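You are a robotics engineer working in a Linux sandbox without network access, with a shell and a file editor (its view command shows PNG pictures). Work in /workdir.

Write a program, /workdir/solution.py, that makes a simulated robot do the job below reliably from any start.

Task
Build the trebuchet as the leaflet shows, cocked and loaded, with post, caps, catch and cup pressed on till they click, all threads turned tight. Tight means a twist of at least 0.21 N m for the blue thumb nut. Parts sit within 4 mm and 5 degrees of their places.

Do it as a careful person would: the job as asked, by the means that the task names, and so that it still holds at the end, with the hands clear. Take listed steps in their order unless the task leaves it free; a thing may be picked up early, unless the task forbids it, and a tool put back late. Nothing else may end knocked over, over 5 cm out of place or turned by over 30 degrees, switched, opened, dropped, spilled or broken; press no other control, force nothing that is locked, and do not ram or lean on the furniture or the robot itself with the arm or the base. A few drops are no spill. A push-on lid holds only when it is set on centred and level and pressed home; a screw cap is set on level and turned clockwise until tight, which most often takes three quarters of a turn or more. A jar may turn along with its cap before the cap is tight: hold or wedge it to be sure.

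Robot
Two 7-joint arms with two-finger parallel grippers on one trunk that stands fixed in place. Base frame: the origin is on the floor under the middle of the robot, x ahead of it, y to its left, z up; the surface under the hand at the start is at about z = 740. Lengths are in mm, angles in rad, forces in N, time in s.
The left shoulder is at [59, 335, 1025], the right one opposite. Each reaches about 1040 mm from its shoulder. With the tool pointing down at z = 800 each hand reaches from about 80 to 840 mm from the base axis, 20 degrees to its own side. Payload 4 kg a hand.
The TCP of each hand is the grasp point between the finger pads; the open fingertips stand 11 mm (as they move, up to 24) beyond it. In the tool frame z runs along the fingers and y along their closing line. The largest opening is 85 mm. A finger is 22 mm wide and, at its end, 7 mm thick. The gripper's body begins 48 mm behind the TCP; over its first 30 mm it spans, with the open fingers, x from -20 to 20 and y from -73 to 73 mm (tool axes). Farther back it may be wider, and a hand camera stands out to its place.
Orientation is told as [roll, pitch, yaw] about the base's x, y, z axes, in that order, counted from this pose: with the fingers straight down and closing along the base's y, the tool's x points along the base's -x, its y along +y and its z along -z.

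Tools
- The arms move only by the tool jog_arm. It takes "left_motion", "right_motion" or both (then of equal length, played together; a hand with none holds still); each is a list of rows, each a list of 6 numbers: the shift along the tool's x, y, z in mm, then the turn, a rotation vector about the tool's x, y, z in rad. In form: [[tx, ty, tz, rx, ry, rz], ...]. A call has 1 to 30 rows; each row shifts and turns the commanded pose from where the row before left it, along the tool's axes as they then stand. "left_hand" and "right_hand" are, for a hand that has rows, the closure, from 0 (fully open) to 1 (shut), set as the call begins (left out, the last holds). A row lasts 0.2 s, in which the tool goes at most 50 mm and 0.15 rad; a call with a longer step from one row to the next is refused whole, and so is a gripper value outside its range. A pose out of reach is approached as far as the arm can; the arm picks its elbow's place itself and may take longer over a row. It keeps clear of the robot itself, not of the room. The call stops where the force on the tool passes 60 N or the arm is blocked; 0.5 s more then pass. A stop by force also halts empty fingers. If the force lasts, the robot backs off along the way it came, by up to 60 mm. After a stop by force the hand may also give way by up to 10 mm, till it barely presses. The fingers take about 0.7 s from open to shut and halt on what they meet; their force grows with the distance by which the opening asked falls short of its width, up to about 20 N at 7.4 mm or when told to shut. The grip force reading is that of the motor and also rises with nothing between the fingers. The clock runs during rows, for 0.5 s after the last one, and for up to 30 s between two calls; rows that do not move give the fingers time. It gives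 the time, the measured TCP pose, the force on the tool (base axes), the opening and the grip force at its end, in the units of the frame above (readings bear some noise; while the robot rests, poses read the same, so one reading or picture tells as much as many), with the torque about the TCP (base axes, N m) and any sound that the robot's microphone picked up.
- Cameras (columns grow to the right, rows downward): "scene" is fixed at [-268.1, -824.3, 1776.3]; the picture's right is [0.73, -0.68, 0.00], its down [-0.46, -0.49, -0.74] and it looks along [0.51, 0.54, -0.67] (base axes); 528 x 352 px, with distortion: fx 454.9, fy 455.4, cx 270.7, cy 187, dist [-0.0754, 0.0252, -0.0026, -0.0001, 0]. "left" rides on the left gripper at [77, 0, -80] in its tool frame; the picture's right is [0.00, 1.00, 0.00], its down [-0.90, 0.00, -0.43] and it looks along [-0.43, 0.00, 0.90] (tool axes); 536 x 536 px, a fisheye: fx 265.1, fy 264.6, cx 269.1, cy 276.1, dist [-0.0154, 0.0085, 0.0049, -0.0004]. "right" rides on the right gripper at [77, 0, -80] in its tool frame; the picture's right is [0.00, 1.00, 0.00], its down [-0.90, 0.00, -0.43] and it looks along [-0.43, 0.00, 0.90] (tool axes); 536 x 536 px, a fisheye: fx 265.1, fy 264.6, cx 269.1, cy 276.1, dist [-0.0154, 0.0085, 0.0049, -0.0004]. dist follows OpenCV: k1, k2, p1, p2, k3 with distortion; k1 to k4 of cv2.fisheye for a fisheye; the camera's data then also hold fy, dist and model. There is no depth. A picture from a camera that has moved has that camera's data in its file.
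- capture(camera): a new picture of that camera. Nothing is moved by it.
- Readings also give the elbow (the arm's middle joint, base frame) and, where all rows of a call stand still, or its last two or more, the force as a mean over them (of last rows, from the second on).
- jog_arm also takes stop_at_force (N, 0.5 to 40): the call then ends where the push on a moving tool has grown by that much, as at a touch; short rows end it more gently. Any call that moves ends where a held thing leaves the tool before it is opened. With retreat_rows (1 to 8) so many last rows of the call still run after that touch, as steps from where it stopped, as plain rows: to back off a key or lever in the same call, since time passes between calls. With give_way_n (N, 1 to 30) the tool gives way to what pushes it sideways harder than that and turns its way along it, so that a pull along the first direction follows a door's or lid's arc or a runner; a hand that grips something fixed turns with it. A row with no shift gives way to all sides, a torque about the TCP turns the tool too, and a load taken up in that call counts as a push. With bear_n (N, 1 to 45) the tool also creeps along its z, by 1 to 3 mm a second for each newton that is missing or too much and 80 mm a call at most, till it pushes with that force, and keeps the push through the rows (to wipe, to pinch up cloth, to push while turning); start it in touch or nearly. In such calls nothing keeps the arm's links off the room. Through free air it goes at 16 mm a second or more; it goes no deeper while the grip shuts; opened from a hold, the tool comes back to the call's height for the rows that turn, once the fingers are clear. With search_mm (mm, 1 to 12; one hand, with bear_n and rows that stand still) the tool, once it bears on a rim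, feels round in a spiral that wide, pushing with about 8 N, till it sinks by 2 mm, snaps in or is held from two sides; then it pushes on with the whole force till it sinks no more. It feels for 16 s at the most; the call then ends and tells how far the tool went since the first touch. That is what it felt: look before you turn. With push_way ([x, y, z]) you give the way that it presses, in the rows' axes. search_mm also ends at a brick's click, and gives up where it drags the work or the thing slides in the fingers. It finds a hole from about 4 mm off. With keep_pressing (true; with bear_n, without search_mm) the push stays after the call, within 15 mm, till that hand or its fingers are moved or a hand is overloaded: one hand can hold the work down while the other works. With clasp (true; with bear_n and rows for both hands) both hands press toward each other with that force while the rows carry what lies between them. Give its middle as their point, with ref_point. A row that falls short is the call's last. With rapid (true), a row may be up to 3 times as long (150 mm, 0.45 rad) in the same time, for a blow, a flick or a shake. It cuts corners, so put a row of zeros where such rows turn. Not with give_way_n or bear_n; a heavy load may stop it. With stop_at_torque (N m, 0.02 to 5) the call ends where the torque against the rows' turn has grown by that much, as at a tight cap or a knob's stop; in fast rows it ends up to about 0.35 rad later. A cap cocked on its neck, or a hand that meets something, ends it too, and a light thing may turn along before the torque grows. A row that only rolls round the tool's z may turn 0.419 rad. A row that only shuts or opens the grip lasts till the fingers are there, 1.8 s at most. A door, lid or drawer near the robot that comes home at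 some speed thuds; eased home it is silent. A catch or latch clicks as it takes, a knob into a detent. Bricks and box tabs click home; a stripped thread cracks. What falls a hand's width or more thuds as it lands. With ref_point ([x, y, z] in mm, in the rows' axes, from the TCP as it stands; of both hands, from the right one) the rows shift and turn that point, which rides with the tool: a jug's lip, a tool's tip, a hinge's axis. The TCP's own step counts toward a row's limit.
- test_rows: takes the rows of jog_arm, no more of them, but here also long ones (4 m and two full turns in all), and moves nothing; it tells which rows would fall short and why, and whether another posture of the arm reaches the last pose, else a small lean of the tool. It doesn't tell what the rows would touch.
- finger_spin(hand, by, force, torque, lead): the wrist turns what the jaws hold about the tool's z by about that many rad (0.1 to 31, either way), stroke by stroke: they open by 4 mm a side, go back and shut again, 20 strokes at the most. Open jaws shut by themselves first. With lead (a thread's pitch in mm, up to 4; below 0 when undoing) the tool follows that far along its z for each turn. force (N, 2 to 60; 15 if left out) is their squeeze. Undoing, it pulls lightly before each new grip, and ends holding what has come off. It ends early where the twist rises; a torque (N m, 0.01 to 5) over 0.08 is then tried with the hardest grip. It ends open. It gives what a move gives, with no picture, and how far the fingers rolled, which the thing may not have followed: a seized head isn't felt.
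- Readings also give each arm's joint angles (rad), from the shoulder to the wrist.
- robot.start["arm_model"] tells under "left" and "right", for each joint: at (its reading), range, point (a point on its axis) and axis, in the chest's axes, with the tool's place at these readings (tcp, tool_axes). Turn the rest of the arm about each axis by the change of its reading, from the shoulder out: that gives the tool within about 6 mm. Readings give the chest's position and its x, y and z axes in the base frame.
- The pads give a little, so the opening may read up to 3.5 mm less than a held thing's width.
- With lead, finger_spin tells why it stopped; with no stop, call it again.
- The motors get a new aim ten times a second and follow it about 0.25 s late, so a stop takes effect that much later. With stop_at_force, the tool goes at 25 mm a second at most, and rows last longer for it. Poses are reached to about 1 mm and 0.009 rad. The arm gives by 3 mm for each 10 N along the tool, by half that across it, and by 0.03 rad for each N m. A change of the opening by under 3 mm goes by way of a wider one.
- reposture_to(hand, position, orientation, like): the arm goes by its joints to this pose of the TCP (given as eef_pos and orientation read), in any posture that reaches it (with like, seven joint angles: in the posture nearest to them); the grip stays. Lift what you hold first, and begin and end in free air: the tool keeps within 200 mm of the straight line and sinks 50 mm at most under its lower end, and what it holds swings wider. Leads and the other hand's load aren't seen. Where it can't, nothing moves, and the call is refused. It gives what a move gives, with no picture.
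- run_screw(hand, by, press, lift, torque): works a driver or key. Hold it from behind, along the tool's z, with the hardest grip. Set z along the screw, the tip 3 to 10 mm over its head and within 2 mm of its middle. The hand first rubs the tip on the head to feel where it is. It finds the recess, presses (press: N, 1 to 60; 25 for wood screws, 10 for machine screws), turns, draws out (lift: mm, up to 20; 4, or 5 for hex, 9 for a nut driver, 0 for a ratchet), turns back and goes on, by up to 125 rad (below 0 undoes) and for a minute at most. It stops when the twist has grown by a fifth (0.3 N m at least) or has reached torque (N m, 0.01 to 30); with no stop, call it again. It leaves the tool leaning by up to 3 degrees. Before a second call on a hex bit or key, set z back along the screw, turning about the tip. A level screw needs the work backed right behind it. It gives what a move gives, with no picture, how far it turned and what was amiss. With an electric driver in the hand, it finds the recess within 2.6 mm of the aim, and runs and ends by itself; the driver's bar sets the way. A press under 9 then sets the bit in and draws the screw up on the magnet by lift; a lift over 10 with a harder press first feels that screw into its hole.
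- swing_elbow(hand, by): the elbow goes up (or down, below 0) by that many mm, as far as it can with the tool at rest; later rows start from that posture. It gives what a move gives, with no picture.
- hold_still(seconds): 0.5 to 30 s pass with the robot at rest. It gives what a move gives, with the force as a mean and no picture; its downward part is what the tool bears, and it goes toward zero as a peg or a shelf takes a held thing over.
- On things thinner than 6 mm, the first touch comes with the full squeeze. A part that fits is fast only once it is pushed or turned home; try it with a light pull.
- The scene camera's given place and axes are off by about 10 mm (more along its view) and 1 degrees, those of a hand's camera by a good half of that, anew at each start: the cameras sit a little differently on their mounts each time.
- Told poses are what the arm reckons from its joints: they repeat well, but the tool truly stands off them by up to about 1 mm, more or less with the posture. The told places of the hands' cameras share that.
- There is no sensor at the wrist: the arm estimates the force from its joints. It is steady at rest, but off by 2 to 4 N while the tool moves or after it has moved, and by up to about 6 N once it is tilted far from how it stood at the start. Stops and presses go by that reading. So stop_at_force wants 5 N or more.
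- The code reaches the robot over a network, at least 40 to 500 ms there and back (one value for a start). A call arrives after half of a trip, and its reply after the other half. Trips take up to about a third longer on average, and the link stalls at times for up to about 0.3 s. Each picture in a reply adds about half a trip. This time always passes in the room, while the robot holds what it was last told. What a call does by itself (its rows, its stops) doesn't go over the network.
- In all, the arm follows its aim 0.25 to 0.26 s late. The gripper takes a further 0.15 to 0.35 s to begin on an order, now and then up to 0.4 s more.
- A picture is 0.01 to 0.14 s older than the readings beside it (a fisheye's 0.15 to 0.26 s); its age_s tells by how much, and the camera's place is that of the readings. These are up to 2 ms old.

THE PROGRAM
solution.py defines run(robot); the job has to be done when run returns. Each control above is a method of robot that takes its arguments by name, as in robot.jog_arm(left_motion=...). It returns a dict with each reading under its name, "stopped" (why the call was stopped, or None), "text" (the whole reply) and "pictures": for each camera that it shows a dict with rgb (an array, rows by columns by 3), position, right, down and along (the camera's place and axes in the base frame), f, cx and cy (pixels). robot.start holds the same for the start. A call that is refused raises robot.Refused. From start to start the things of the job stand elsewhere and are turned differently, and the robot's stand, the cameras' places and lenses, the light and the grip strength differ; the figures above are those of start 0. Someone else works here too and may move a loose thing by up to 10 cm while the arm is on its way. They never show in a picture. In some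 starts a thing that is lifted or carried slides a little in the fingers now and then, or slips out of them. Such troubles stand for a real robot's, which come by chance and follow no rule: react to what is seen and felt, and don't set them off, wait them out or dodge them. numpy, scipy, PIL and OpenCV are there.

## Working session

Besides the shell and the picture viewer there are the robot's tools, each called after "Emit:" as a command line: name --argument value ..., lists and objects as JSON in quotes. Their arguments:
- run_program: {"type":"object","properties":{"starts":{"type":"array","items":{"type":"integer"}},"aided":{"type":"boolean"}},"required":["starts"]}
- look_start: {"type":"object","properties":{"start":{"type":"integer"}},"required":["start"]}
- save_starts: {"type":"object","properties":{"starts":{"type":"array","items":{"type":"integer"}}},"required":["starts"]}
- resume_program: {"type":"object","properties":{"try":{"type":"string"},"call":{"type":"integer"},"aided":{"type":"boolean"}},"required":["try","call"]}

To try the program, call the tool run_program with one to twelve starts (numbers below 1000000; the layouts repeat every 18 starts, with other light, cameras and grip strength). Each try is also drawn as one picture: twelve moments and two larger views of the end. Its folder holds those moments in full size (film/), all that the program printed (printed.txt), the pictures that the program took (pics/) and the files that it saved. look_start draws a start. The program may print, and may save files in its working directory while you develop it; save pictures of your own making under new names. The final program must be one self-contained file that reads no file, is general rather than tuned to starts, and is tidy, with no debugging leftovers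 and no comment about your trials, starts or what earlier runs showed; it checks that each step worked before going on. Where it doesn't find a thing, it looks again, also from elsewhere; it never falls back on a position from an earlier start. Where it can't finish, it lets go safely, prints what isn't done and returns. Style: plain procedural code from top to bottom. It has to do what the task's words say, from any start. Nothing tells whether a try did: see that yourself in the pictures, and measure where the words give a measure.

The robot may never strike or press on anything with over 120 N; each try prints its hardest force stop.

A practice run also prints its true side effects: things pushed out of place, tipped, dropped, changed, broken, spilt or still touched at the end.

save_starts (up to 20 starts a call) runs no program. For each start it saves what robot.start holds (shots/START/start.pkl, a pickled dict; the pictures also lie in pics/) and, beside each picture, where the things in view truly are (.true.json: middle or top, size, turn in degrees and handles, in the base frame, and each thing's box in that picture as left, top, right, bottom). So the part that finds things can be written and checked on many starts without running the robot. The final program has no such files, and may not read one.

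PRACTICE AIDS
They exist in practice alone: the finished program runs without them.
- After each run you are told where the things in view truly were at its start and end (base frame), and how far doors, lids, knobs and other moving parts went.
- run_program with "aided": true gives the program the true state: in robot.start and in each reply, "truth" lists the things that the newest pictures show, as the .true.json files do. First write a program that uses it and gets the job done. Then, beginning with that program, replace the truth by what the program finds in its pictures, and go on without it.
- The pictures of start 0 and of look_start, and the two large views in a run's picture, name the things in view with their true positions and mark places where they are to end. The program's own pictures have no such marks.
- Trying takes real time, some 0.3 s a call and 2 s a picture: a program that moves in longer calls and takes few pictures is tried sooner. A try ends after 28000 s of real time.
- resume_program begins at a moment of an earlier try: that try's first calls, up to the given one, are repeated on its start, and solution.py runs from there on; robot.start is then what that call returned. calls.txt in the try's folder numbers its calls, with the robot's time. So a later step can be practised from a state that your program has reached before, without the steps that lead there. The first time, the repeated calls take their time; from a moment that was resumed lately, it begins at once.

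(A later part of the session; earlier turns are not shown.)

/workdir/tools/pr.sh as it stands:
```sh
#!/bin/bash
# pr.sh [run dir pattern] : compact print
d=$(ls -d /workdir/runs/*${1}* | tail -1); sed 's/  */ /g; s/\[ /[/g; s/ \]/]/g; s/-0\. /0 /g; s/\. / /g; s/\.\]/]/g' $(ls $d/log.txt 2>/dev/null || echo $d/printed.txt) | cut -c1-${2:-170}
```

Emit:
run_program --starts '[88,89,90,91,92,93,94,95,96,97,98,99]' --aided true

```text
start 88: the program ran to its end; ended at 1133 s after 494 calls; force stops 0; side effects: none; picture: runs/033_start88/film.png
truly, at the start (base frame, mm): trebuchet base middle [567.0, -43.0, 759.0], turned -92.0 degrees; ballast block middle [527.0, -349.0, 755.0], turned 14.0 degrees; ballast block middle [461.0, -397.0, 755.0], turned -59.0 degrees; tower frame middle [567.0, 281.0, 830.0], turned -69.0 degrees; tower frame middle [632.0, 306.0, 830.0], turned -69.0 degrees; cross tie middle [432.0, -32.0, 744.0], turned -47.0 degrees; cross tie middle [411.0, 98.0, 744.0], turned 45.0 degrees; throwing arm middle [702.0, -53.0, 779.0], turned -90.0 degrees; counterweight disc middle [524.0, -470.0, 744.0], turned -162.0 degrees; counterweight disc middle [797.0, -452.0, 744.0], turned 103.0 degrees; counterweight disc middle [413.0, -483.0, 744.0], turned -37.0 degrees; contest ball middle [415.0, -148.0, 766.0], turned 137.0 degrees; bearing cap middle [432.0, 246.0, 747.0], turned 106.0 degrees; bearing cap middle [806.0, 273.0, 747.0], turned -155.0 degrees; catch post middle [685.0, 134.0, 817.0], turned -6.0 degrees; arm catch middle [441.0, 402.0, 754.0], turned -30.0 degrees
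truly, at the end (base frame, mm): trebuchet base middle [567.0, -42.0, 759.0], turned -92.0 degrees; ballast block middle [572.0, 104.0, 770.0], turned -92.0 degrees; ballast block middle [561.0, -189.0, 770.0], turned 88.0 degrees; tower frame middle [604.0, 6.0, 835.0], turned -92.0 degrees; tower frame middle [534.0, 9.0, 835.0], turned -92.0 degrees; cross tie middle [566.0, -44.0, 789.0], turned 178.0 degrees; cross tie middle [571.0, 59.0, 789.0], turned 178.0 degrees; throwing arm middle [566.0, -58.0, 928.0], turned -91.0 degrees; counterweight disc middle [569.0, 72.0, 926.0], turned 102.0 degrees; counterweight disc middle [568.0, 73.0, 935.0], turned 72.0 degrees; counterweight disc middle [569.0, 73.0, 917.0], turned 22.0 degrees; contest ball middle [562.0, -192.0, 954.0], turned 180.0 degrees; bearing cap middle [604.0, 6.0, 913.0], turned -92.0 degrees; bearing cap middle [534.0, 9.0, 913.0], turned 88.0 degrees; catch post middle [563.0, -137.0, 832.0], turned 88.0 degrees; arm catch middle [563.0, -137.0, 914.0], turned 88.0 degrees
DROPTEST disc dropped ok 98
DROPTEST cup dropped ok 108
The trebuchet is built.
real 2286 cpu 121 sim 1133.3 looks 96

start 89: the program ran to its end; ended at 1631 s after 751 calls; force stops 0; side effects: tb nut on the floor; picture: runs/033_start89/film.png
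truly, at the start (base frame, mm): trebuchet base middle [598.0, -49.0, 759.0], turned -88.0 degrees; ballast block middle [531.0, -397.0, 755.0], turned 145.0 degrees; ballast block middle [547.0, -482.0, 755.0], turned 155.0 degrees; tower frame middle [657.0, 275.0, 830.0], turned -90.0 degrees; tower frame middle [727.0, 275.0, 830.0], turned -90.0 degrees; cross tie middle [467.0, -73.0, 744.0], turned 132.0 degrees; cross tie middle [494.0, 230.0, 744.0], turned -106.0 degrees; throwing arm middle [734.0, -82.0, 779.0], turned -89.0 degrees; counterweight disc middle [735.0, -273.0, 744.0], turned 25.0 degrees; counterweight disc middle [579.0, -301.0, 744.0], turned 92.0 degrees; counterweight disc middle [464.0, -384.0, 744.0], turned 166.0 degrees; contest ball middle [445.0, -292.0, 766.0], turned -34.0 degrees; bearing cap middle [763.0, 423.0, 747.0], turned 58.0 degrees; bearing cap middle [804.0, 229.0, 747.0], turned 72.0 degrees; catch post middle [709.0, 136.0, 817.0], turned -150.0 degrees; arm catch middle [437.0, 323.0, 754.0], turned -35.0 degrees
truly, at the end (base frame, mm): trebuchet base middle [598.0, -49.0, 759.0], turned -88.0 degrees; ballast block middle [604.0, -195.0, 770.0], turned -88.0 degrees; ballast block middle [592.0, 98.0, 770.0], turned -88.0 degrees; tower frame middle [561.0, 0.0, 835.0], turned -88.0 degrees; tower frame middle [631.0, 2.0, 835.0], turned -88.0 degrees; cross tie middle [594.0, 52.0, 789.0], turned 2.0 degrees; cross tie middle [598.0, -50.0, 789.0], turned -178.0 degrees; throwing arm middle [599.0, -64.0, 928.0], turned -88.0 degrees; counterweight disc middle [593.0, 67.0, 935.0], turned 92.0 degrees; counterweight disc middle [594.0, 67.0, 926.0], turned 63.0 degrees; contest ball middle [605.0, -198.0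, 954.0], turned 148.0 degrees; bearing cap middle [631.0, 2.0, 913.0], turned 92.0 degrees; bearing cap middle [561.0, 0.0, 913.0], turned 92.0 degrees; catch post middle [602.0, -144.0, 832.0], turned -88.0 degrees; arm catch middle [602.0, -144.0, 914.0], turned -87.0 degrees; throwing cup middle [605.0, -198.0, 924.0], turned -90.0 degrees
DROPTEST block dropped ok 104
DROPTEST tie dropped ok 107
DROPTEST disc dropped ok 100
DROPTEST nut dropped FAILED 525
DROPTEST cup dropped ok 105
The trebuchet is built.
real 2514 cpu 137 sim 1630.4 looks 169

start 90: the program ran to its end; ended at 1264 s after 535 calls; force stops 0; side effects: none; picture: runs/033_start90/film.png
truly, at the start (base frame, mm): trebuchet base middle [470.0, -32.0, 759.0], turned -89.0 degrees; ballast block middle [547.0, -247.0, 755.0], turned 70.0 degrees; ballast block middle [349.0, -327.0, 755.0], turned -5.0 degrees; tower frame middle [527.0, 295.0, 830.0], turned -103.0 degrees; tower frame middle [595.0, 280.0, 830.0], turned -103.0 degrees; cross tie middle [337.0, 399.0, 744.0], turned 8.0 degrees; cross tie middle [308.0, 237.0, 744.0], turned -74.0 degrees; throwing arm middle [602.0, -53.0, 779.0], turned -90.0 degrees; counterweight disc middle [333.0, -478.0, 744.0], turned 98.0 degrees; counterweight disc middle [370.0, -398.0, 744.0], turned -68.0 degrees; counterweight disc middle [372.0, -244.0, 744.0], turned 93.0 degrees; contest ball middle [466.0, -377.0, 766.0], turned -111.0 degrees; bearing cap middle [578.0, 421.0, 747.0], turned -17.0 degrees; bearing cap middle [315.0, 55.0, 747.0], turned -85.0 degrees; catch post middle [336.0, 329.0, 817.0], turned 159.0 degrees; arm catch middle [400.0, 260.0, 754.0], turned 10.0 degrees
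truly, at the end (base frame, mm): trebuchet base middle [470.0, -32.0, 759.0], turned -89.0 degrees; ballast block middle [471.0, -179.0, 770.0], turned 91.0 degrees; ballast block middle [468.0, 114.0, 770.0], turned -89.0 degrees; tower frame middle [434.0, 17.0, 835.0], turned -89.0 degrees; tower frame middle [504.0, 19.0, 835.0], turned -89.0 degrees; cross tie middle [470.0, -33.0, 789.0], turned -179.0 degrees; cross tie middle [468.0, 69.0, 789.0], turned 1.0 degrees; throwing arm middle [470.0, -47.0, 928.0], turned -89.0 degrees; counterweight disc middle [467.0, 83.0, 917.0], turned -70.0 degrees; counterweight disc middle [467.0, 82.0, 926.0], turned 69.0 degrees; counterweight disc middle [467.0, 83.0, 935.0], turned -72.0 degrees; contest ball middle [473.0, -182.0, 954.0], turned 155.0 degrees; bearing cap middle [504.0, 19.0, 913.0], turned 91.0 degrees; bearing cap middle [434.0, 17.0, 913.0], turned 91.0 degrees; catch post middle [471.0, -127.0, 832.0], turned -90.0 degrees; arm catch middle [471.0, -127.0, 914.0], turned 91.0 degrees
DROPTEST cup dropped ok 91
DROPTEST ball dropped ok 94
The trebuchet is built.
real 2425 cpu 109 sim 1263.8 looks 104

start 91: the program ran to its end; ended at 1328 s after 559 calls; force stops 0; side effects: none; picture: runs/033_start91/film.png
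truly, at the start (base frame, mm): trebuchet base middle [557.0, -50.0, 759.0], turned -90.0 degrees; ballast block middle [446.0, -51.0, 755.0], turned 100.0 degrees; ballast block middle [426.0, -387.0, 755.0], turned -11.0 degrees; tower frame middle [574.0, 298.0, 830.0], turned -90.0 degrees; tower frame middle [644.0, 298.0, 830.0], turned -90.0 degrees; cross tie middle [484.0, 227.0, 744.0], turned -143.0 degrees; cross tie middle [438.0, 100.0, 744.0], turned -84.0 degrees; throwing arm middle [699.0, -9.0, 779.0], turned -88.0 degrees; counterweight disc middle [722.0, -350.0, 744.0], turned -97.0 degrees; counterweight disc middle [420.0, -171.0, 744.0], turned -1.0 degrees; counterweight disc middle [448.0, -271.0, 744.0], turned 116.0 degrees; contest ball middle [589.0, -413.0, 766.0], turned -51.0 degrees; bearing cap middle [476.0, 344.0, 747.0], turned -167.0 degrees; bearing cap middle [736.0, 169.0, 747.0], turned 29.0 degrees; catch post middle [441.0, 8.0, 817.0], turned 76.0 degrees; arm catch middle [533.0, 423.0, 754.0], turned -172.0 degrees
truly, at the end (base frame, mm): trebuchet base middle [557.0, -49.0, 759.0], turned -90.0 degrees; ballast block middle [557.0, 98.0, 770.0], turned -89.0 degrees; ballast block middle [557.0, -196.0, 770.0], turned 89.0 degrees; tower frame middle [522.0, 1.0, 835.0], turned -90.0 degrees; tower frame middle [592.0, 1.0, 835.0], turned -90.0 degrees; cross tie middle [557.0, 52.0, 789.0], turned 180.0 degrees; cross tie middle [557.0, -50.0, 789.0], turned 0.0 degrees; throwing arm middle [557.0, -65.0, 928.0], turned -90.0 degrees; counterweight disc middle [557.0, 66.0, 935.0], turned -87.0 degrees; counterweight disc middle [557.0, 66.0, 917.0], turned -121.0 degrees; counterweight disc middle [557.0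, 66.0, 926.0], turned 55.0 degrees; contest ball middle [557.0, -200.0, 954.0], turned 128.0 degrees; bearing cap middle [592.0, 1.0, 913.0], turned -90.0 degrees; bearing cap middle [522.0, 1.0, 913.0], turned 90.0 degrees; catch post middle [557.0, -144.0, 832.0], turned -90.0 degrees; arm catch middle [557.0, -144.0, 914.0], turned -90.0 degrees
DROPTEST post dropped ok 99
DROPTEST cap dropped ok 153
DROPTEST disc dropped ok 100
DROPTEST nut dropped ok 316
The trebuchet is built.
real 2571 cpu 135 sim 1327.4 looks 109

start 92: the program ran to its end; ended at 1157 s after 500 calls; force stops 0; side effects: none; picture: runs/033_start92/film.png
truly, at the start (base frame, mm): trebuchet base middle [564.0, -58.0, 759.0], turned -91.0 degrees; ballast block middle [525.0, -438.0, 755.0], turned -12.0 degrees; ballast block middle [474.0, -296.0, 755.0], turned 112.0 degrees; tower frame middle [581.0, 272.0, 830.0], turned -97.0 degrees; tower frame middle [650.0, 264.0, 830.0], turned -97.0 degrees; cross tie middle [510.0, 425.0, 744.0], turned -7.0 degrees; cross tie middle [388.0, 254.0, 744.0], turned 124.0 degrees; throwing arm middle [708.0, -53.0, 779.0], turned -89.0 degrees; counterweight disc middle [431.0, -31.0, 744.0], turned -22.0 degrees; counterweight disc middle [708.0, -300.0, 744.0], turned 159.0 degrees; counterweight disc middle [573.0, -365.0, 744.0], turned 148.0 degrees; contest ball middle [414.0, -115.0, 766.0], turned 163.0 degrees; bearing cap middle [492.0, 255.0, 747.0], turned 141.0 degrees; bearing cap middle [799.0, 216.0, 747.0], turned 41.0 degrees; catch post middle [752.0, 348.0, 817.0], turned 98.0 degrees; arm catch middle [446.0, 132.0, 754.0], turned -112.0 degrees
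truly, at the end (base frame, mm): trebuchet base middle [564.0, -57.0, 759.0], turned -91.0 degrees; ballast block middle [569.0, 91.0, 770.0], turned -91.0 degrees; ballast block middle [561.0, -203.0, 770.0], turned -91.0 degrees; tower frame middle [601.0, -8.0, 835.0], turned -91.0 degrees; tower frame middle [530.0, -6.0, 835.0], turned -91.0 degrees; cross tie middle [564.0, -58.0, 789.0], turned 178.0 degrees; cross tie middle [567.0, 44.0, 789.0], turned 178.0 degrees; throwing arm middle [565.0, -72.0, 928.0], turned -92.0 degrees; counterweight disc middle [569.0, 57.0, 917.0], turned 143.0 degrees; counterweight disc middle [569.0, 57.0, 935.0], turned -8.0 degrees; counterweight disc middle [569.0, 57.0, 926.0], turned -100.0 degrees; contest ball middle [561.0, -207.0, 954.0], turned 71.0 degrees; bearing cap middle [601.0, -8.0, 913.0], turned -91.0 degrees; bearing cap middle [530.0, -6.0, 913.0], turned 89.0 degrees; catch post middle [562.0, -152.0, 832.0], turned 89.0 degrees; arm catch middle [562.0, -152.0, 914.0], turned 87.0 degrees
DROPTEST post dropped ok 94
DROPTEST catch dropped ok 96
The trebuchet is built.
real 2263 cpu 103 sim 1157.4 looks 96

start 93: the program ran to its end; ended at 618 s after 303 calls; force stops 0; side effects: tb post on the floor; picture: runs/033_start93/film.png
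truly, at the start (base frame, mm): trebuchet base middle [595.0, 8.0, 759.0], turned -86.0 degrees; ballast block middle [768.0, -166.0, 755.0], turned 36.0 degrees; ballast block middle [437.0, -362.0, 755.0], turned -151.0 degrees; tower frame middle [675.0, 363.0, 830.0], turned -75.0 degrees; tower frame middle [742.0, 381.0, 830.0], turned -75.0 degrees; cross tie middle [472.0, 281.0, 744.0], turned 51.0 degrees; cross tie middle [590.0, 404.0, 744.0], turned 89.0 degrees; throwing arm middle [745.0, 50.0, 779.0], turned -91.0 degrees; counterweight disc middle [476.0, -61.0, 744.0], turned 92.0 degrees; counterweight disc middle [613.0, -253.0, 744.0], turned -65.0 degrees; counterweight disc middle [788.0, -285.0, 744.0], turned -21.0 degrees; contest ball middle [710.0, -347.0, 766.0], turned 81.0 degrees; bearing cap middle [473.0, 387.0, 747.0], turned 110.0 degrees; bearing cap middle [445.0, 184.0, 747.0], turned -9.0 degrees; catch post middle [476.0, 84.0, 817.0], turned -39.0 degrees; arm catch middle [452.0, 4.0, 754.0], turned 18.0 degrees
truly, at the end (base frame, mm): trebuchet base middle [594.0, 8.0, 759.0], turned -87.0 degrees; ballast block middle [586.0, 155.0, 770.0], turned 93.0 degrees; ballast block middle [603.0, -139.0, 770.0], turned -87.0 degrees; tower frame middle [627.0, 60.0, 835.0], turned -87.0 degrees; tower frame middle [557.0, 56.0, 835.0], turned -87.0 degrees; cross tie middle [588.0, 109.0, 789.0], turned -176.0 degrees; cross tie middle [595.0, 7.0, 789.0], turned 4.0 degrees; throwing arm middle [745.0, 50.0, 779.0], turned -91.0 degrees; counterweight disc middle [476.0, -61.0, 744.0], turned 92.0 degrees; counterweight disc middle [613.0, -253.0, 744.0], turned -65.0 degrees; counterweight disc middle [788.0, -285.0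, 744.0], turned -21.0 degrees; contest ball middle [710.0, -347.0, 766.0], turned 81.0 degrees; bearing cap middle [473.0, 387.0, 747.0], turned 110.0 degrees; bearing cap middle [445.0, 184.0, 747.0], turned -9.0 degrees; catch post middle [272.0, -159.0, 8.0], turned 52.0 degrees; arm catch middle [409.0, 55.0, 754.0], turned 8.0 degrees
DROPTEST tower dropped ok 105
DROPTEST post dropped FAILED 176
Not done: post, arm, catch, cap, cap, disc, disc, disc, nut, cup, ball
real 1161 cpu 136 sim 617.5 looks 70

start 94: the program ran to its end; ended at 1906 s after 921 calls; force stops 0; side effects: none; picture: runs/033_start94/film.png
truly, at the start (base frame, mm): trebuchet base middle [519.0, -87.0, 759.0], turned -89.0 degrees; ballast block middle [398.0, -313.0, 755.0], turned 58.0 degrees; ballast block middle [427.0, -406.0, 755.0], turned -124.0 degrees; tower frame middle [593.0, 265.0, 830.0], turned -99.0 degrees; tower frame middle [662.0, 253.0, 830.0], turned -99.0 degrees; cross tie middle [465.0, 150.0, 744.0], turned -135.0 degrees; cross tie middle [416.0, 301.0, 744.0], turned -113.0 degrees; throwing arm middle [656.0, -78.0, 779.0], turned -90.0 degrees; counterweight disc middle [735.0, -436.0, 744.0], turned -140.0 degrees; counterweight disc middle [537.0, -528.0, 744.0], turned 53.0 degrees; counterweight disc middle [363.0, -235.0, 744.0], turned 37.0 degrees; contest ball middle [518.0, -359.0, 766.0], turned -137.0 degrees; bearing cap middle [399.0, -61.0, 747.0], turned 169.0 degrees; bearing cap middle [472.0, 412.0, 747.0], turned 130.0 degrees; catch post middle [419.0, 75.0, 817.0], turned 136.0 degrees; arm catch middle [390.0, -137.0, 754.0], turned -133.0 degrees
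truly, at the end (base frame, mm): trebuchet base middle [519.0, -87.0, 759.0], turned -89.0 degrees; ballast block middle [517.0, 60.0, 770.0], turned 91.0 degrees; ballast block middle [521.0, -233.0, 770.0], turned -89.0 degrees; tower frame middle [553.0, -36.0, 835.0], turned -89.0 degrees; tower frame middle [483.0, -37.0, 835.0], turned -89.0 degrees; cross tie middle [519.0, -88.0, 789.0], turned -179.0 degrees; cross tie middle [518.0, 14.0, 789.0], turned -179.0 degrees; throwing arm middle [520.0, -102.0, 928.0], turned -89.0 degrees; counterweight disc middle [735.0, -436.0, 744.0], turned -140.0 degrees; counterweight disc middle [539.0, -528.0, 744.0], turned 57.0 degrees; counterweight disc middle [517.0, 28.0, 917.0], turned -52.0 degrees; contest ball middle [523.0, -237.0, 953.0], turned -55.0 degrees; bearing cap middle [397.0, 115.0, 757.0], turned 90.0 degrees; bearing cap middle [553.0, -36.0, 913.0], turned -90.0 degrees; catch post middle [520.0, -182.0, 832.0], turned 91.0 degrees; arm catch middle [521.0, -182.0, 914.0], turned 90.0 degrees
DROPTEST arm dropped ok 109
DROPTEST cap  FAILED 521
DROPTEST disc  FAILED 521
DROPTEST disc  FAILED 0
DROPTEST disc  FAILED 0
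DROPTEST nut  FAILED 0
DROPTEST cup dropped ok 98
DROPTEST ball dropped ok 92
The trebuchet is built.
real 2922 cpu 225 sim 1905.8 looks 173

start 95: the program ran to its end; ended at 1971 s after 933 calls; force stops 0; side effects: none; picture: runs/033_start95/film.png
truly, at the start (base frame, mm): trebuchet base middle [592.0, -106.0, 759.0], turned -92.0 degrees; ballast block middle [547.0, -512.0, 755.0], turned -109.0 degrees; ballast block middle [476.0, -142.0, 755.0], turned -29.0 degrees; tower frame middle [658.0, 220.0, 830.0], turned -87.0 degrees; tower frame middle [728.0, 224.0, 830.0], turned -87.0 degrees; cross tie middle [556.0, 376.0, 744.0], turned -3.0 degrees; cross tie middle [519.0, 142.0, 744.0], turned -145.0 degrees; throwing arm middle [735.0, -113.0, 779.0], turned -92.0 degrees; counterweight disc middle [787.0, -506.0, 744.0], turned 150.0 degrees; counterweight disc middle [468.0, -489.0, 744.0], turned 77.0 degrees; counterweight disc middle [728.0, -331.0, 744.0], turned 108.0 degrees; contest ball middle [676.0, -470.0, 766.0], turned 147.0 degrees; bearing cap middle [440.0, -3.0, 747.0], turned 73.0 degrees; bearing cap middle [805.0, 160.0, 747.0], turned -131.0 degrees; catch post middle [690.0, 248.0, 827.0], turned 35.0 degrees; arm catch middle [511.0, 207.0, 754.0], turned 115.0 degrees
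truly, at the end (base frame, mm): trebuchet base middle [593.0, -76.0, 759.0], turned -92.0 degrees; ballast block middle [597.0, 71.0, 770.0], turned -91.0 degrees; ballast block middle [589.0, -222.0, 770.0], turned 88.0 degrees; tower frame middle [629.0, -27.0, 835.0], turned -92.0 degrees; tower frame middle [559.0, -25.0, 835.0], turned -92.0 degrees; cross tie middle [593.0, -76.0, 789.0], turned 178.0 degrees; cross tie middle [596.0, 25.0, 789.0], turned -2.0 degrees; throwing arm middle [593.0, -91.0, 928.0], turned -92.0 degrees; counterweight disc middle [596.0, 39.0, 935.0], turned 124.0 degrees; counterweight disc middle [597.0, 40.0, 926.0], turned -145.0 degrees; counterweight disc middle [597.0, 38.0, 917.0], turned 16.0 degrees; contest ball middle [589.0, -226.0, 954.0], turned -57.0 degrees; bearing cap middle [629.0, -27.0, 913.0], turned -93.0 degrees; bearing cap middle [559.0, -25.0, 913.0], turned -92.0 degrees; catch post middle [590.0, -171.0, 832.0], turned -94.0 degrees; arm catch middle [590.0, -171.0, 914.0], turned 88.0 degrees
DROPTEST post dropped ok 279
DROPTEST nut dropped FAILED 521
DROPTEST cup dropped ok 283
The trebuchet is built.
real 3033 cpu 182 sim 1971.3 looks 200

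start 96: the program ran to its end; ended at 992 s after 444 calls; force stops 0; side effects: none; picture: runs/033_start96/film.png
truly, at the start (base frame, mm): trebuchet base middle [645.0, 59.0, 759.0], turned -89.0 degrees; ballast block middle [625.0, -168.0, 755.0], turned 28.0 degrees; ballast block middle [545.0, -211.0, 755.0], turned -176.0 degrees; tower frame middle [708.0, 379.0, 830.0], turned -94.0 degrees; tower frame middle [778.0, 374.0, 830.0], turned -94.0 degrees; cross tie middle [511.0, 275.0, 744.0], turned -123.0 degrees; cross tie middle [510.0, -20.0, 744.0], turned 136.0 degrees; throwing arm middle [778.0, 74.0, 779.0], turned -91.0 degrees; counterweight disc middle [821.0, -139.0, 744.0], turned -45.0 degrees; counterweight disc middle [506.0, -113.0, 744.0], turned 131.0 degrees; counterweight disc middle [621.0, -308.0, 744.0], turned -37.0 degrees; contest ball middle [747.0, -184.0, 766.0], turned -79.0 degrees; bearing cap middle [697.0, 488.0, 747.0], turned 168.0 degrees; bearing cap middle [497.0, 466.0, 747.0], turned 167.0 degrees; catch post middle [537.0, 157.0, 817.0], turned -159.0 degrees; arm catch middle [597.0, 362.0, 754.0], turned 17.0 degrees
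truly, at the end (base frame, mm): trebuchet base middle [645.0, 60.0, 759.0], turned -89.0 degrees; ballast block middle [642.0, 206.0, 770.0], turned 91.0 degrees; ballast block middle [648.0, -87.0, 770.0], turned -89.0 degrees; tower frame middle [609.0, 109.0, 835.0], turned -89.0 degrees; tower frame middle [679.0, 110.0, 835.0], turned -89.0 degrees; cross tie middle [645.0, 58.0, 789.0], turned 1.0 degrees; cross tie middle [643.0, 160.0, 789.0], turned -179.0 degrees; throwing arm middle [647.0, 46.0, 933.0], turned -89.0 degrees; counterweight disc middle [821.0, -139.0, 744.0], turned -45.0 degrees; counterweight disc middle [506.0, -113.0, 744.0], turned 131.0 degrees; counterweight disc middle [621.0, -308.0, 744.0], turned -37.0 degrees; contest ball middle [747.0, -184.0, 766.0], turned -79.0 degrees; bearing cap middle [697.0, 488.0, 747.0], turned 168.0 degrees; bearing cap middle [497.0, 466.0, 747.0], turned 167.0 degrees; catch post middle [647.0, -35.0, 832.0], turned 1.0 degrees; arm catch middle [597.0, 362.0, 754.0], turned 17.0 degrees
DROPTEST post dropped ok 98
DROPTEST arm dropped FAILED 522
Not done: arm, catch, cap, cap, disc, disc, disc, nut, cup, ball
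real 1799 cpu 225 sim 992.2 looks 92

start 97: the program ran to its end; ended at 1241 s after 486 calls; force stops 0; side effects: none; picture: runs/033_start97/film.png
truly, at the start (base frame, mm): trebuchet base middle [589.0, -103.0, 759.0], turned -94.0 degrees; ballast block middle [493.0, -392.0, 755.0], turned -15.0 degrees; ballast block middle [595.0, -333.0, 755.0], turned 11.0 degrees; tower frame middle [683.0, 255.0, 830.0], turned -100.0 degrees; tower frame middle [752.0, 243.0, 830.0], turned -100.0 degrees; cross tie middle [480.0, 153.0, 744.0], turned 153.0 degrees; cross tie middle [481.0, 27.0, 744.0], turned 84.0 degrees; throwing arm middle [749.0, -78.0, 779.0], turned -89.0 degrees; counterweight disc middle [773.0, -434.0, 744.0], turned -74.0 degrees; counterweight disc middle [454.0, -494.0, 744.0], turned -79.0 degrees; counterweight disc middle [465.0, -134.0, 744.0], turned -174.0 degrees; contest ball middle [555.0, -501.0, 766.0], turned -142.0 degrees; bearing cap middle [573.0, 244.0, 747.0], turned 64.0 degrees; bearing cap middle [629.0, 415.0, 747.0], turned -136.0 degrees; catch post middle [493.0, 223.0, 817.0], turned -43.0 degrees; arm catch middle [568.0, 179.0, 754.0], turned -90.0 degrees
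truly, at the end (base frame, mm): trebuchet base middle [589.0, -103.0, 759.0], turned -94.0 degrees; ballast block middle [580.0, -249.0, 770.0], turned 86.0 degrees; ballast block middle [599.0, 44.0, 770.0], turned 86.0 degrees; tower frame middle [558.0, -51.0, 835.0], turned -94.0 degrees; tower frame middle [628.0, -55.0, 835.0], turned -94.0 degrees; cross tie middle [589.0, -103.0, 789.0], turned 177.0 degrees; cross tie middle [596.0, -2.0, 789.0], turned 177.0 degrees; throwing arm middle [589.0, -118.0, 928.0], turned -93.0 degrees; counterweight disc middle [596.0, 12.0, 935.0], turned -18.0 degrees; counterweight disc middle [596.0, 12.0, 926.0], turned 110.0 degrees; counterweight disc middle [596.0, 12.0, 917.0], turned 18.0 degrees; contest ball middle [581.0, -253.0, 954.0], turned 34.0 degrees; bearing cap middle [628.0, -55.0, 913.0], turned -94.0 degrees; bearing cap middle [558.0, -51.0, 913.0], turned -93.0 degrees; catch post middle [583.0, -197.0, 832.0], turned -94.0 degrees; arm catch middle [583.0, -197.0, 914.0], turned -94.0 degrees
DROPTEST post dropped ok 114
The trebuchet is built.
real 2406 cpu 135 sim 1240.7 looks 95

start 98: the program ran to its end; ended at 1885 s after 701 calls; force stops 0; side effects: none; picture: runs/033_start98/film.png
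truly, at the start (base frame, mm): trebuchet base middle [571.0, 73.0, 759.0], turned -90.0 degrees; ballast block middle [725.0, -155.0, 755.0], turned -17.0 degrees; ballast block middle [379.0, -8.0, 755.0], turned -170.0 degrees; tower frame middle [607.0, 375.0, 830.0], turned -90.0 degrees; tower frame middle [677.0, 375.0, 830.0], turned -90.0 degrees; cross tie middle [539.0, 415.0, 744.0], turned -99.0 degrees; cross tie middle [430.0, 233.0, 744.0], turned 11.0 degrees; throwing arm middle [710.0, 40.0, 779.0], turned -87.0 degrees; counterweight disc middle [419.0, 70.0, 744.0], turned -111.0 degrees; counterweight disc middle [503.0, -161.0, 744.0], turned 8.0 degrees; counterweight disc middle [401.0, -373.0, 744.0], turned -141.0 degrees; contest ball middle [518.0, -379.0, 766.0], turned 163.0 degrees; bearing cap middle [663.0, 500.0, 747.0], turned -78.0 degrees; bearing cap middle [429.0, 137.0, 747.0], turned -87.0 degrees; catch post middle [429.0, 377.0, 817.0], turned -153.0 degrees; arm catch middle [410.0, 309.0, 754.0], turned -163.0 degrees
truly, at the end (base frame, mm): trebuchet base middle [571.0, 73.0, 759.0], turned -90.0 degrees; ballast block middle [572.0, 220.0, 770.0], turned -90.0 degrees; ballast block middle [571.0, -74.0, 770.0], turned 89.0 degrees; tower frame middle [536.0, 123.0, 835.0], turned -90.0 degrees; tower frame middle [606.0, 123.0, 835.0], turned -90.0 degrees; cross tie middle [571.0, 72.0, 789.0], turned -180.0 degrees; cross tie middle [571.0, 174.0, 789.0], turned 0.0 degrees; throwing arm middle [572.0, 58.0, 928.0], turned -90.0 degrees; counterweight disc middle [571.0, 188.0, 926.0], turned 134.0 degrees; counterweight disc middle [571.0, 188.0, 917.0], turned -109.0 degrees; counterweight disc middle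 [571.0, 188.0, 935.0], turned -118.0 degrees; contest ball middle [572.0, -77.0, 954.0], turned -18.0 degrees; bearing cap middle [431.0, 198.0, 747.0], turned -89.0 degrees; bearing cap middle [606.0, 123.0, 913.0], turned 90.0 degrees; catch post middle [571.0, -22.0, 832.0], turned 89.0 degrees; arm catch middle [571.0, -22.0, 914.0], turned -89.0 degrees
DROPTEST tie dropped ok 186
DROPTEST post dropped ok 116
DROPTEST cap dropped ok 104
DROPTEST cap  FAILED 404
DROPTEST disc dropped ok 122
The trebuchet is built.
real 3151 cpu 224 sim 1884.7 looks 142

start 99: the program ran to its end; ended at 933 s after 308 calls; force stops 0; side effects: none; picture: runs/033_start99/film.png
truly, at the start (base frame, mm): trebuchet base middle [507.0, -140.0, 759.0], turned -89.0 degrees; ballast block middle [456.0, -448.0, 755.0], turned 169.0 degrees; ballast block middle [393.0, -258.0, 755.0], turned 179.0 degrees; tower frame middle [561.0, 174.0, 830.0], turned -88.0 degrees; tower frame middle [631.0, 176.0, 830.0], turned -88.0 degrees; cross tie middle [466.0, 309.0, 744.0], turned -85.0 degrees; cross tie middle [359.0, 41.0, 744.0], turned -122.0 degrees; throwing arm middle [652.0, -103.0, 779.0], turned -90.0 degrees; counterweight disc middle [620.0, -302.0, 744.0], turned -80.0 degrees; counterweight disc middle [414.0, -380.0, 744.0], turned -170.0 degrees; counterweight disc middle [499.0, -538.0, 744.0], turned -33.0 degrees; contest ball middle [383.0, -128.0, 766.0], turned 86.0 degrees; bearing cap middle [429.0, 62.0, 747.0], turned 167.0 degrees; bearing cap middle [730.0, 217.0, 747.0], turned 102.0 degrees; catch post middle [645.0, 303.0, 817.0], turned -121.0 degrees; arm catch middle [417.0, 140.0, 754.0], turned -148.0 degrees
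truly, at the end (base frame, mm): trebuchet base middle [494.0, -180.0, 759.0], turned -89.0 degrees; ballast block middle [491.0, -34.0, 770.0], turned 91.0 degrees; ballast block middle [497.0, -327.0, 770.0], turned 91.0 degrees; tower frame middle [487.0, 140.0, 755.0], turned -142.0 degrees; tower frame middle [528.0, -129.0, 835.0], turned -89.0 degrees; cross tie middle [466.0, 309.0, 744.0], turned -85.0 degrees; cross tie middle [359.0, 41.0, 744.0], turned -122.0 degrees; throwing arm middle [652.0, -103.0, 779.0], turned -90.0 degrees; counterweight disc middle [620.0, -302.0, 744.0], turned -80.0 degrees; counterweight disc middle [414.0, -380.0, 744.0], turned -170.0 degrees; counterweight disc middle [499.0, -538.0, 744.0], turned -33.0 degrees; contest ball middle [383.0, -128.0, 766.0], turned 86.0 degrees; bearing cap middle [429.0, 62.0, 747.0], turned 167.0 degrees; bearing cap middle [730.0, 217.0, 747.0], turned 102.0 degrees; catch post middle [645.0, 303.0, 817.0], turned -121.0 degrees; arm catch middle [417.0, 140.0, 754.0], turned -148.0 degrees
DROPTEST tower dropped ok 94
DROPTEST tower  FAILED 524
Not done: tower, tie, tie, post, arm, catch, cap, cap, disc, disc, disc, nut, cup, ball
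real 1481 cpu 155 sim 933.1 looks 59
```

```bash
cd /workdir; tools/pr.sh 033_start99 160 | sed -n '/TAKE block/,$p' | grep -v "judge \(base\|rack\|leaflet\)" | head -150
```

```text
[231s c85 v26] TAKE block right cost1.8 w50 tips[0 0 17.7] [392.3 -257.7 773.2] y-1 t0.0 
[245s c89 v27] judge block 1 1 q0.76 [392.7 -257.4 769.7] y-1 t0.0 err[-0.3 0.6 -0.2]
[249s c91 v27] down free [-0.4 -0.3 0] r0.5 F [1.1 -0.4 0]
[256s c96 v28] taken 50.2 [-0.4 0 -0.3]
[261s c99 v29] inhand s0.84 [0.3 -0.1 -0.1] [-0.8 -1.4 -0.4] err[0 0.7 -0.6] tilt1
[266s c101 v29] down TOUCH [0.5 0.1 0.2] r0.2 F [-1 0.5 -1.1]
[271s c106 v30] judge block 1 1 q0.74 [498.5 -326.9 784.9] y-89 t0.1 err[1.5 0.1 0.1]
[271s c106 v30] IS_SEATED True
[271s c106 v30] TAKE block right cost1.8 w30 tips[0 0 17.7] [455.7 -448.3 775.7] y79 t0.0 
[279s c109 v31] judge block 1 1 q0.82 [456.4 -448.8 769.7] y-10 t0.0 err[0.4 -0.8 -0.1]
[283s c111 v31] down free [-0.2 0 -0] r0.3 F [1.9 -2.5 1.2]
[289s c116 v32] taken 30.0 [-0.1 0 -0.4]
[296s c119 v33] inhand s0.82 [0.4 0.1 0.2] [-0.8 -1.1 -0.4] err[-0.4 -0.6 -0.1] tilt1
[300s c121 v33] down TOUCH [-0.2 0.8 6.2] r0.3 F [-0.5 0.2 -3.6]
[302s c122 v33] press 8 {} [-0.2 0 -0.2] F [-5.4 -1.2 4.7]
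[305s c125 v34] inhand s0.84 [0.7 0.2 -0.2] [0.2 -0.7 -0.2] err[0 0.1 -0] tilt1
[309s c127 v34] down free [-0.2 0.3 0.3] r0.3 F [-0.7 -2 2]
[315s c132 v35] judge block 1 1 q0.77 [491.7 -33.4 784.9] y-89 t0.2 err[0.7 0.6 0.1]
[315s c132 v35] IS_SEATED True
[315s c132 v35] TAKE tower left cost0.4 w27.8 tips[0 -3.6 125.5] [562.9 173.4 900.1] y2 t14.9 
[329s c136 v36] judge tower 1 1 q0.67 [560.3 173.7 750.9] y-88 t0.5 err[0 -0.5 0.9]
[333s c138 v36] down free [-0.1 -0.3 -0.1] r0.4 F [-2 2.2 0.6]
[340s c143 v37] taken 28.1 [0.2 0 -0.3]
[343s c144 v37] DROP 0.34 [554.7 94.5 953.7]
[345s c146 v37] PUT False
[369s c160 v40] judge tower 3 10 q0.43 [534.6 79.8 744.1] y-142 t90.0 err[-2 2.6 -10.9] tilt95
[369s c160 v40] judge tower 3 10 q0.71 [533.7 75.5 764.3] y-142 t84.3 err[-1 -0.7 1.3] tilt95
[369s c160 v40] SEEK None
[369s c160 v40] TAKE tower left cost0.4 w27.8 tips[0 3.6 125.5] [627.5 175.2 900.5] y1 t15.0 
[380s c163 v41] judge tower 1 1 q0.63 [630.2 175.8 751.3] y-88 t0.3 err[-0.4 -0.3 1.3]
[384s c165 v41] down free [0.4 -0.3 -0.4] r0.3 F [0.4 0.6 1.5]
[391s c170 v42] taken 28.1 [0 0 -0.7]
[397s c173 v43] inhand s0.78 [-0.7 0.2 0.2] [-0.2 0.1 0.1] err[-0.9 0.2 0.1] tilt1
[403s c175 v43] down TOUCH [0 0.1 0.1] r0.1 F [-0.7 -1.1 2.6]
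[409s c180 v44] judge tower 1 1 q0.63 [527 -129.3 755.2] y-89 t0.2 err[-0.8 -0.3 0.2]
[409s c180 v44] IS_SEATED True
[409s c180 v44] DROPTEST tower dropped ok 94
[409s c180 v44] TAKE tower left cost9.1 w27.8 tips[0 -3.3 133.8] [440.7 195.6 769.3] y111 t49.8 
[417s c182 v44] BACK_OFF False
[428s c184 v44] NOT TAKEN 84.8 
[428s c184 v44] TAKE tower left cost10.6 w27.8 tips[0 -3.3 133.8] [440.7 195.6 769.3] y111 t49.8 
[442s c187 v44] BACK_OFF False
[466s c190 v44] > reposture_to {'hand': 'left', 'position': [330, 450, 1060], 'orientation': [0, 0, 0.7], 'like': [-0.4, 0.1, 0, 1.8, 0, 1.3, 2.8]} 
[466s c190 v44] NOT TAKEN 85.1 
[466s c190 v44] TAKE tower left cost12.1 w27.8 tips[0 -3.3 133.8] [440.7 195.6 769.3] y111 t49.8 
[480s c193 v44] BACK_OFF False
[500s c196 v44] > reposture_to {'hand': 'left', 'position': [330, 450, 1060], 'orientation': [0, 0, 0.7], 'like': [-0.4, 0.1, 0, 1.8, 0, 1.3, 2.8]} 
[500s c196 v44] NOT TAKEN 84.8 
[517s c207 v47] judge tower 3 10 q0.38 [535.5 77 744.1] y-142 t90.0 err[-0.5 0.2 -10.9] tilt95
[517s c207 v47] judge tower 3 10 q0.66 [533.4 75.7 764] y-142 t84.1 err[-1.1 -0.4 0.8] tilt95
[517s c207 v47] SEEK None
[537s c218 v50] judge tower 3 10 q0.38 [535.4 76.4 744.1] y-143 t90.0 err[0.2 0.3 -10.9] tilt95
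[537s c218 v50] judge tower 3 10 q0.66 [533.5 75.8 764.2] y-142 t84.3 err[-1.1 -0.3 1.2] tilt95
[537s c218 v50] SEEK None
[537s c218 v50] TAKE tower left cost13.6 w27.8 tips[0 -3.3 133.8] [440.7 196.1 769.1] y110 t49.8 
[555s c221 v50] BACK_OFF False
[575s c224 v50] > reposture_to {'hand': 'left', 'position': [330, 450, 1060], 'orientation': [0, 0, 0.7], 'like': [-0.4, 0.1, 0, 1.8, 0, 1.3, 2.8]} 
[575s c224 v50] NOT TAKEN 85.1 
[575s c224 v50] TAKE tower left cost15.1 w27.8 tips[0 -3.3 133.8] [440.7 196.1 769.1] y110 t49.8 
[590s c227 v50] BACK_OFF False
[614s c230 v50] > reposture_to {'hand': 'left', 'position': [330, 450, 1060], 'orientation': [0, 0, 0.7], 'like': [-0.4, 0.1, 0, 1.8, 0, 1.3, 2.8]} 
[614s c230 v50] NOT TAKEN 85.1 
[631s c241 v53] judge tower 3 10 q0.36 [535.3 76.7 744.1] y-142 t90.0 err[-0.8 -0.1 -10.9] tilt95
[631s c241 v53] judge tower 3 10 q0.67 [533.4 75.6 763.8] y-142 t84.2 err[-1.1 -0.6 0.8] tilt95
[631s c241 v53] SEEK None
[631s c241 v53] TAKE tower left cost16.6 w27.8 tips[0 -3.3 133.8] [440.7 195.8 768.7] y111 t49.8 
[644s c243 v53] BACK_OFF False
[664s c246 v53] > reposture_to {'hand': 'left', 'position': [330, 450, 1060], 'orientation': [0, 0, 0.7], 'like': [-0.4, 0.1, 0, 1.8, 0, 1.3, 2.8]} 
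[664s c246 v53] NOT TAKEN 85.1 
[664s c246 v53] TAKE tower left cost18.1 w27.8 tips[0 -3.3 133.8] [440.7 195.8 768.7] y111 t49.8 
[678s c249 v53] BACK_OFF False
[700s c252 v53] > reposture_to {'hand': 'left', 'position': [330, 450, 1060], 'orientation': [0, 0, 0.7], 'like': [-0.4, 0.1, 0, 1.8, 0, 1.3, 2.8]} 
[700s c252 v53] NOT TAKEN 85.1 
[700s c252 v53] TAKE tower left cost19.6 w27.8 tips[0 -3.3 133.8] [440.7 195.8 768.7] y111 t49.8 
[714s c255 v53] BACK_OFF False
[734s c258 v53] > reposture_to {'hand': 'left', 'position': [330, 450, 1060], 'orientation': [0, 0, 0.7], 'like': [-0.4, 0.1, 0, 1.8, 0, 1.3, 2.8]} 
[734s c258 v53] NOT TAKEN 85.1 
[752s c269 v56] judge tower 3 10 q0.36 [535.5 77 744.1] y-142 t90.0 err[-0.6 0.1 -10.9] tilt95
[752s c269 v56] judge tower 3 10 q0.67 [533.1 75.7 764.3] y-142 t84.3 err[-1.4 -0.4 1.3] tilt95
[752s c269 v56] SEEK None
[752s c269 v56] TAKE tower left cost21.1 w27.8 tips[0 -3.3 133.8] [440.3 195.9 769.2] y111 t49.8 
[763s c271 v56] BACK_OFF False
[784s c274 v56] > reposture_to {'hand': 'left', 'position': [330, 450, 1060], 'orientation': [0, 0, 0.7], 'like': [-0.4, 0.1, 0, 1.8, 0, 1.3, 2.8]} 
[784s c274 v56] NOT TAKEN 85.1 
[784s c274 v56] TAKE tower left cost22.6 w27.8 tips[0 -3.3 133.8] [440.3 195.9 769.2] y111 t49.8 
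[798s c277 v56] BACK_OFF False
[818s c280 v56] > reposture_to {'hand': 'left', 'position': [330, 450, 1060], 'orientation': [0, 0, 0.7], 'like': [-0.4, 0.1, 0, 1.8, 0, 1.3, 2.8]} 
[818s c280 v56] NOT TAKEN 84.8 
[818s c280 v56] TAKE tower left cost24.1 w27.8 tips[0 -3.3 133.8] [440.3 195.9 769.2] y111 t49.8 
[833s c283 v56] BACK_OFF False
[852s c286 v56] > reposture_to {'hand': 'left', 'position': [330, 450, 1060], 'orientation': [0, 0, 0.7], 'like': [-0.4, 0.1, 0, 1.8, 0, 1.3, 2.8]} 
[852s c286 v56] NOT TAKEN 85.1 
[869s c297 v59] judge tower 3 10 q0.37 [535.7 77.1 744.1] y-142 t90.0 err[-0.6 0.2 -10.9] tilt95
[869s c297 v59] judge tower 3 10 q0.67 [533.4 75.8 763.6] y-142 t84.4 err[-1.3 -0.5 0.8] tilt95
[869s c297 v59] SEEK None
[869s c297 v59] TAKE tower left cost25.6 w27.8 tips[0 -3.3 133.8] [440.5 195.8 768.9] y111 t49.7 
[880s c299 v59] BACK_OFF False
[899s c302 v59] > reposture_to {'hand': 'left', 'position': [330, 450, 1060], 'orientation': [0, 0, 0.7], 'like': [-0.4, 0.1, 0, 1.8, 0, 1.3, 2.8]} 
[899s c302 v59] NOT TAKEN 85.1 
[899s c302 v59] TAKE tower left cost27.1 w27.8 tips[0 -3.3 133.8] [440.5 195.8 768.9] y111 t49.7 
[914s c305 v59] BACK_OFF False
[933s c308 v59] > reposture_to {'hand': 'left', 'position': [330, 450, 1060], 'orientation': [0, 0, 0.7], 'like': [-0.4, 0.1, 0, 1.8, 0, 1.3, 2.8]} 
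[933s c308 v59] NOT TAKEN 84.8 
[933s c308 v59] DROPTEST tower FAILED 524
[933s c308 v59] real built 3
```

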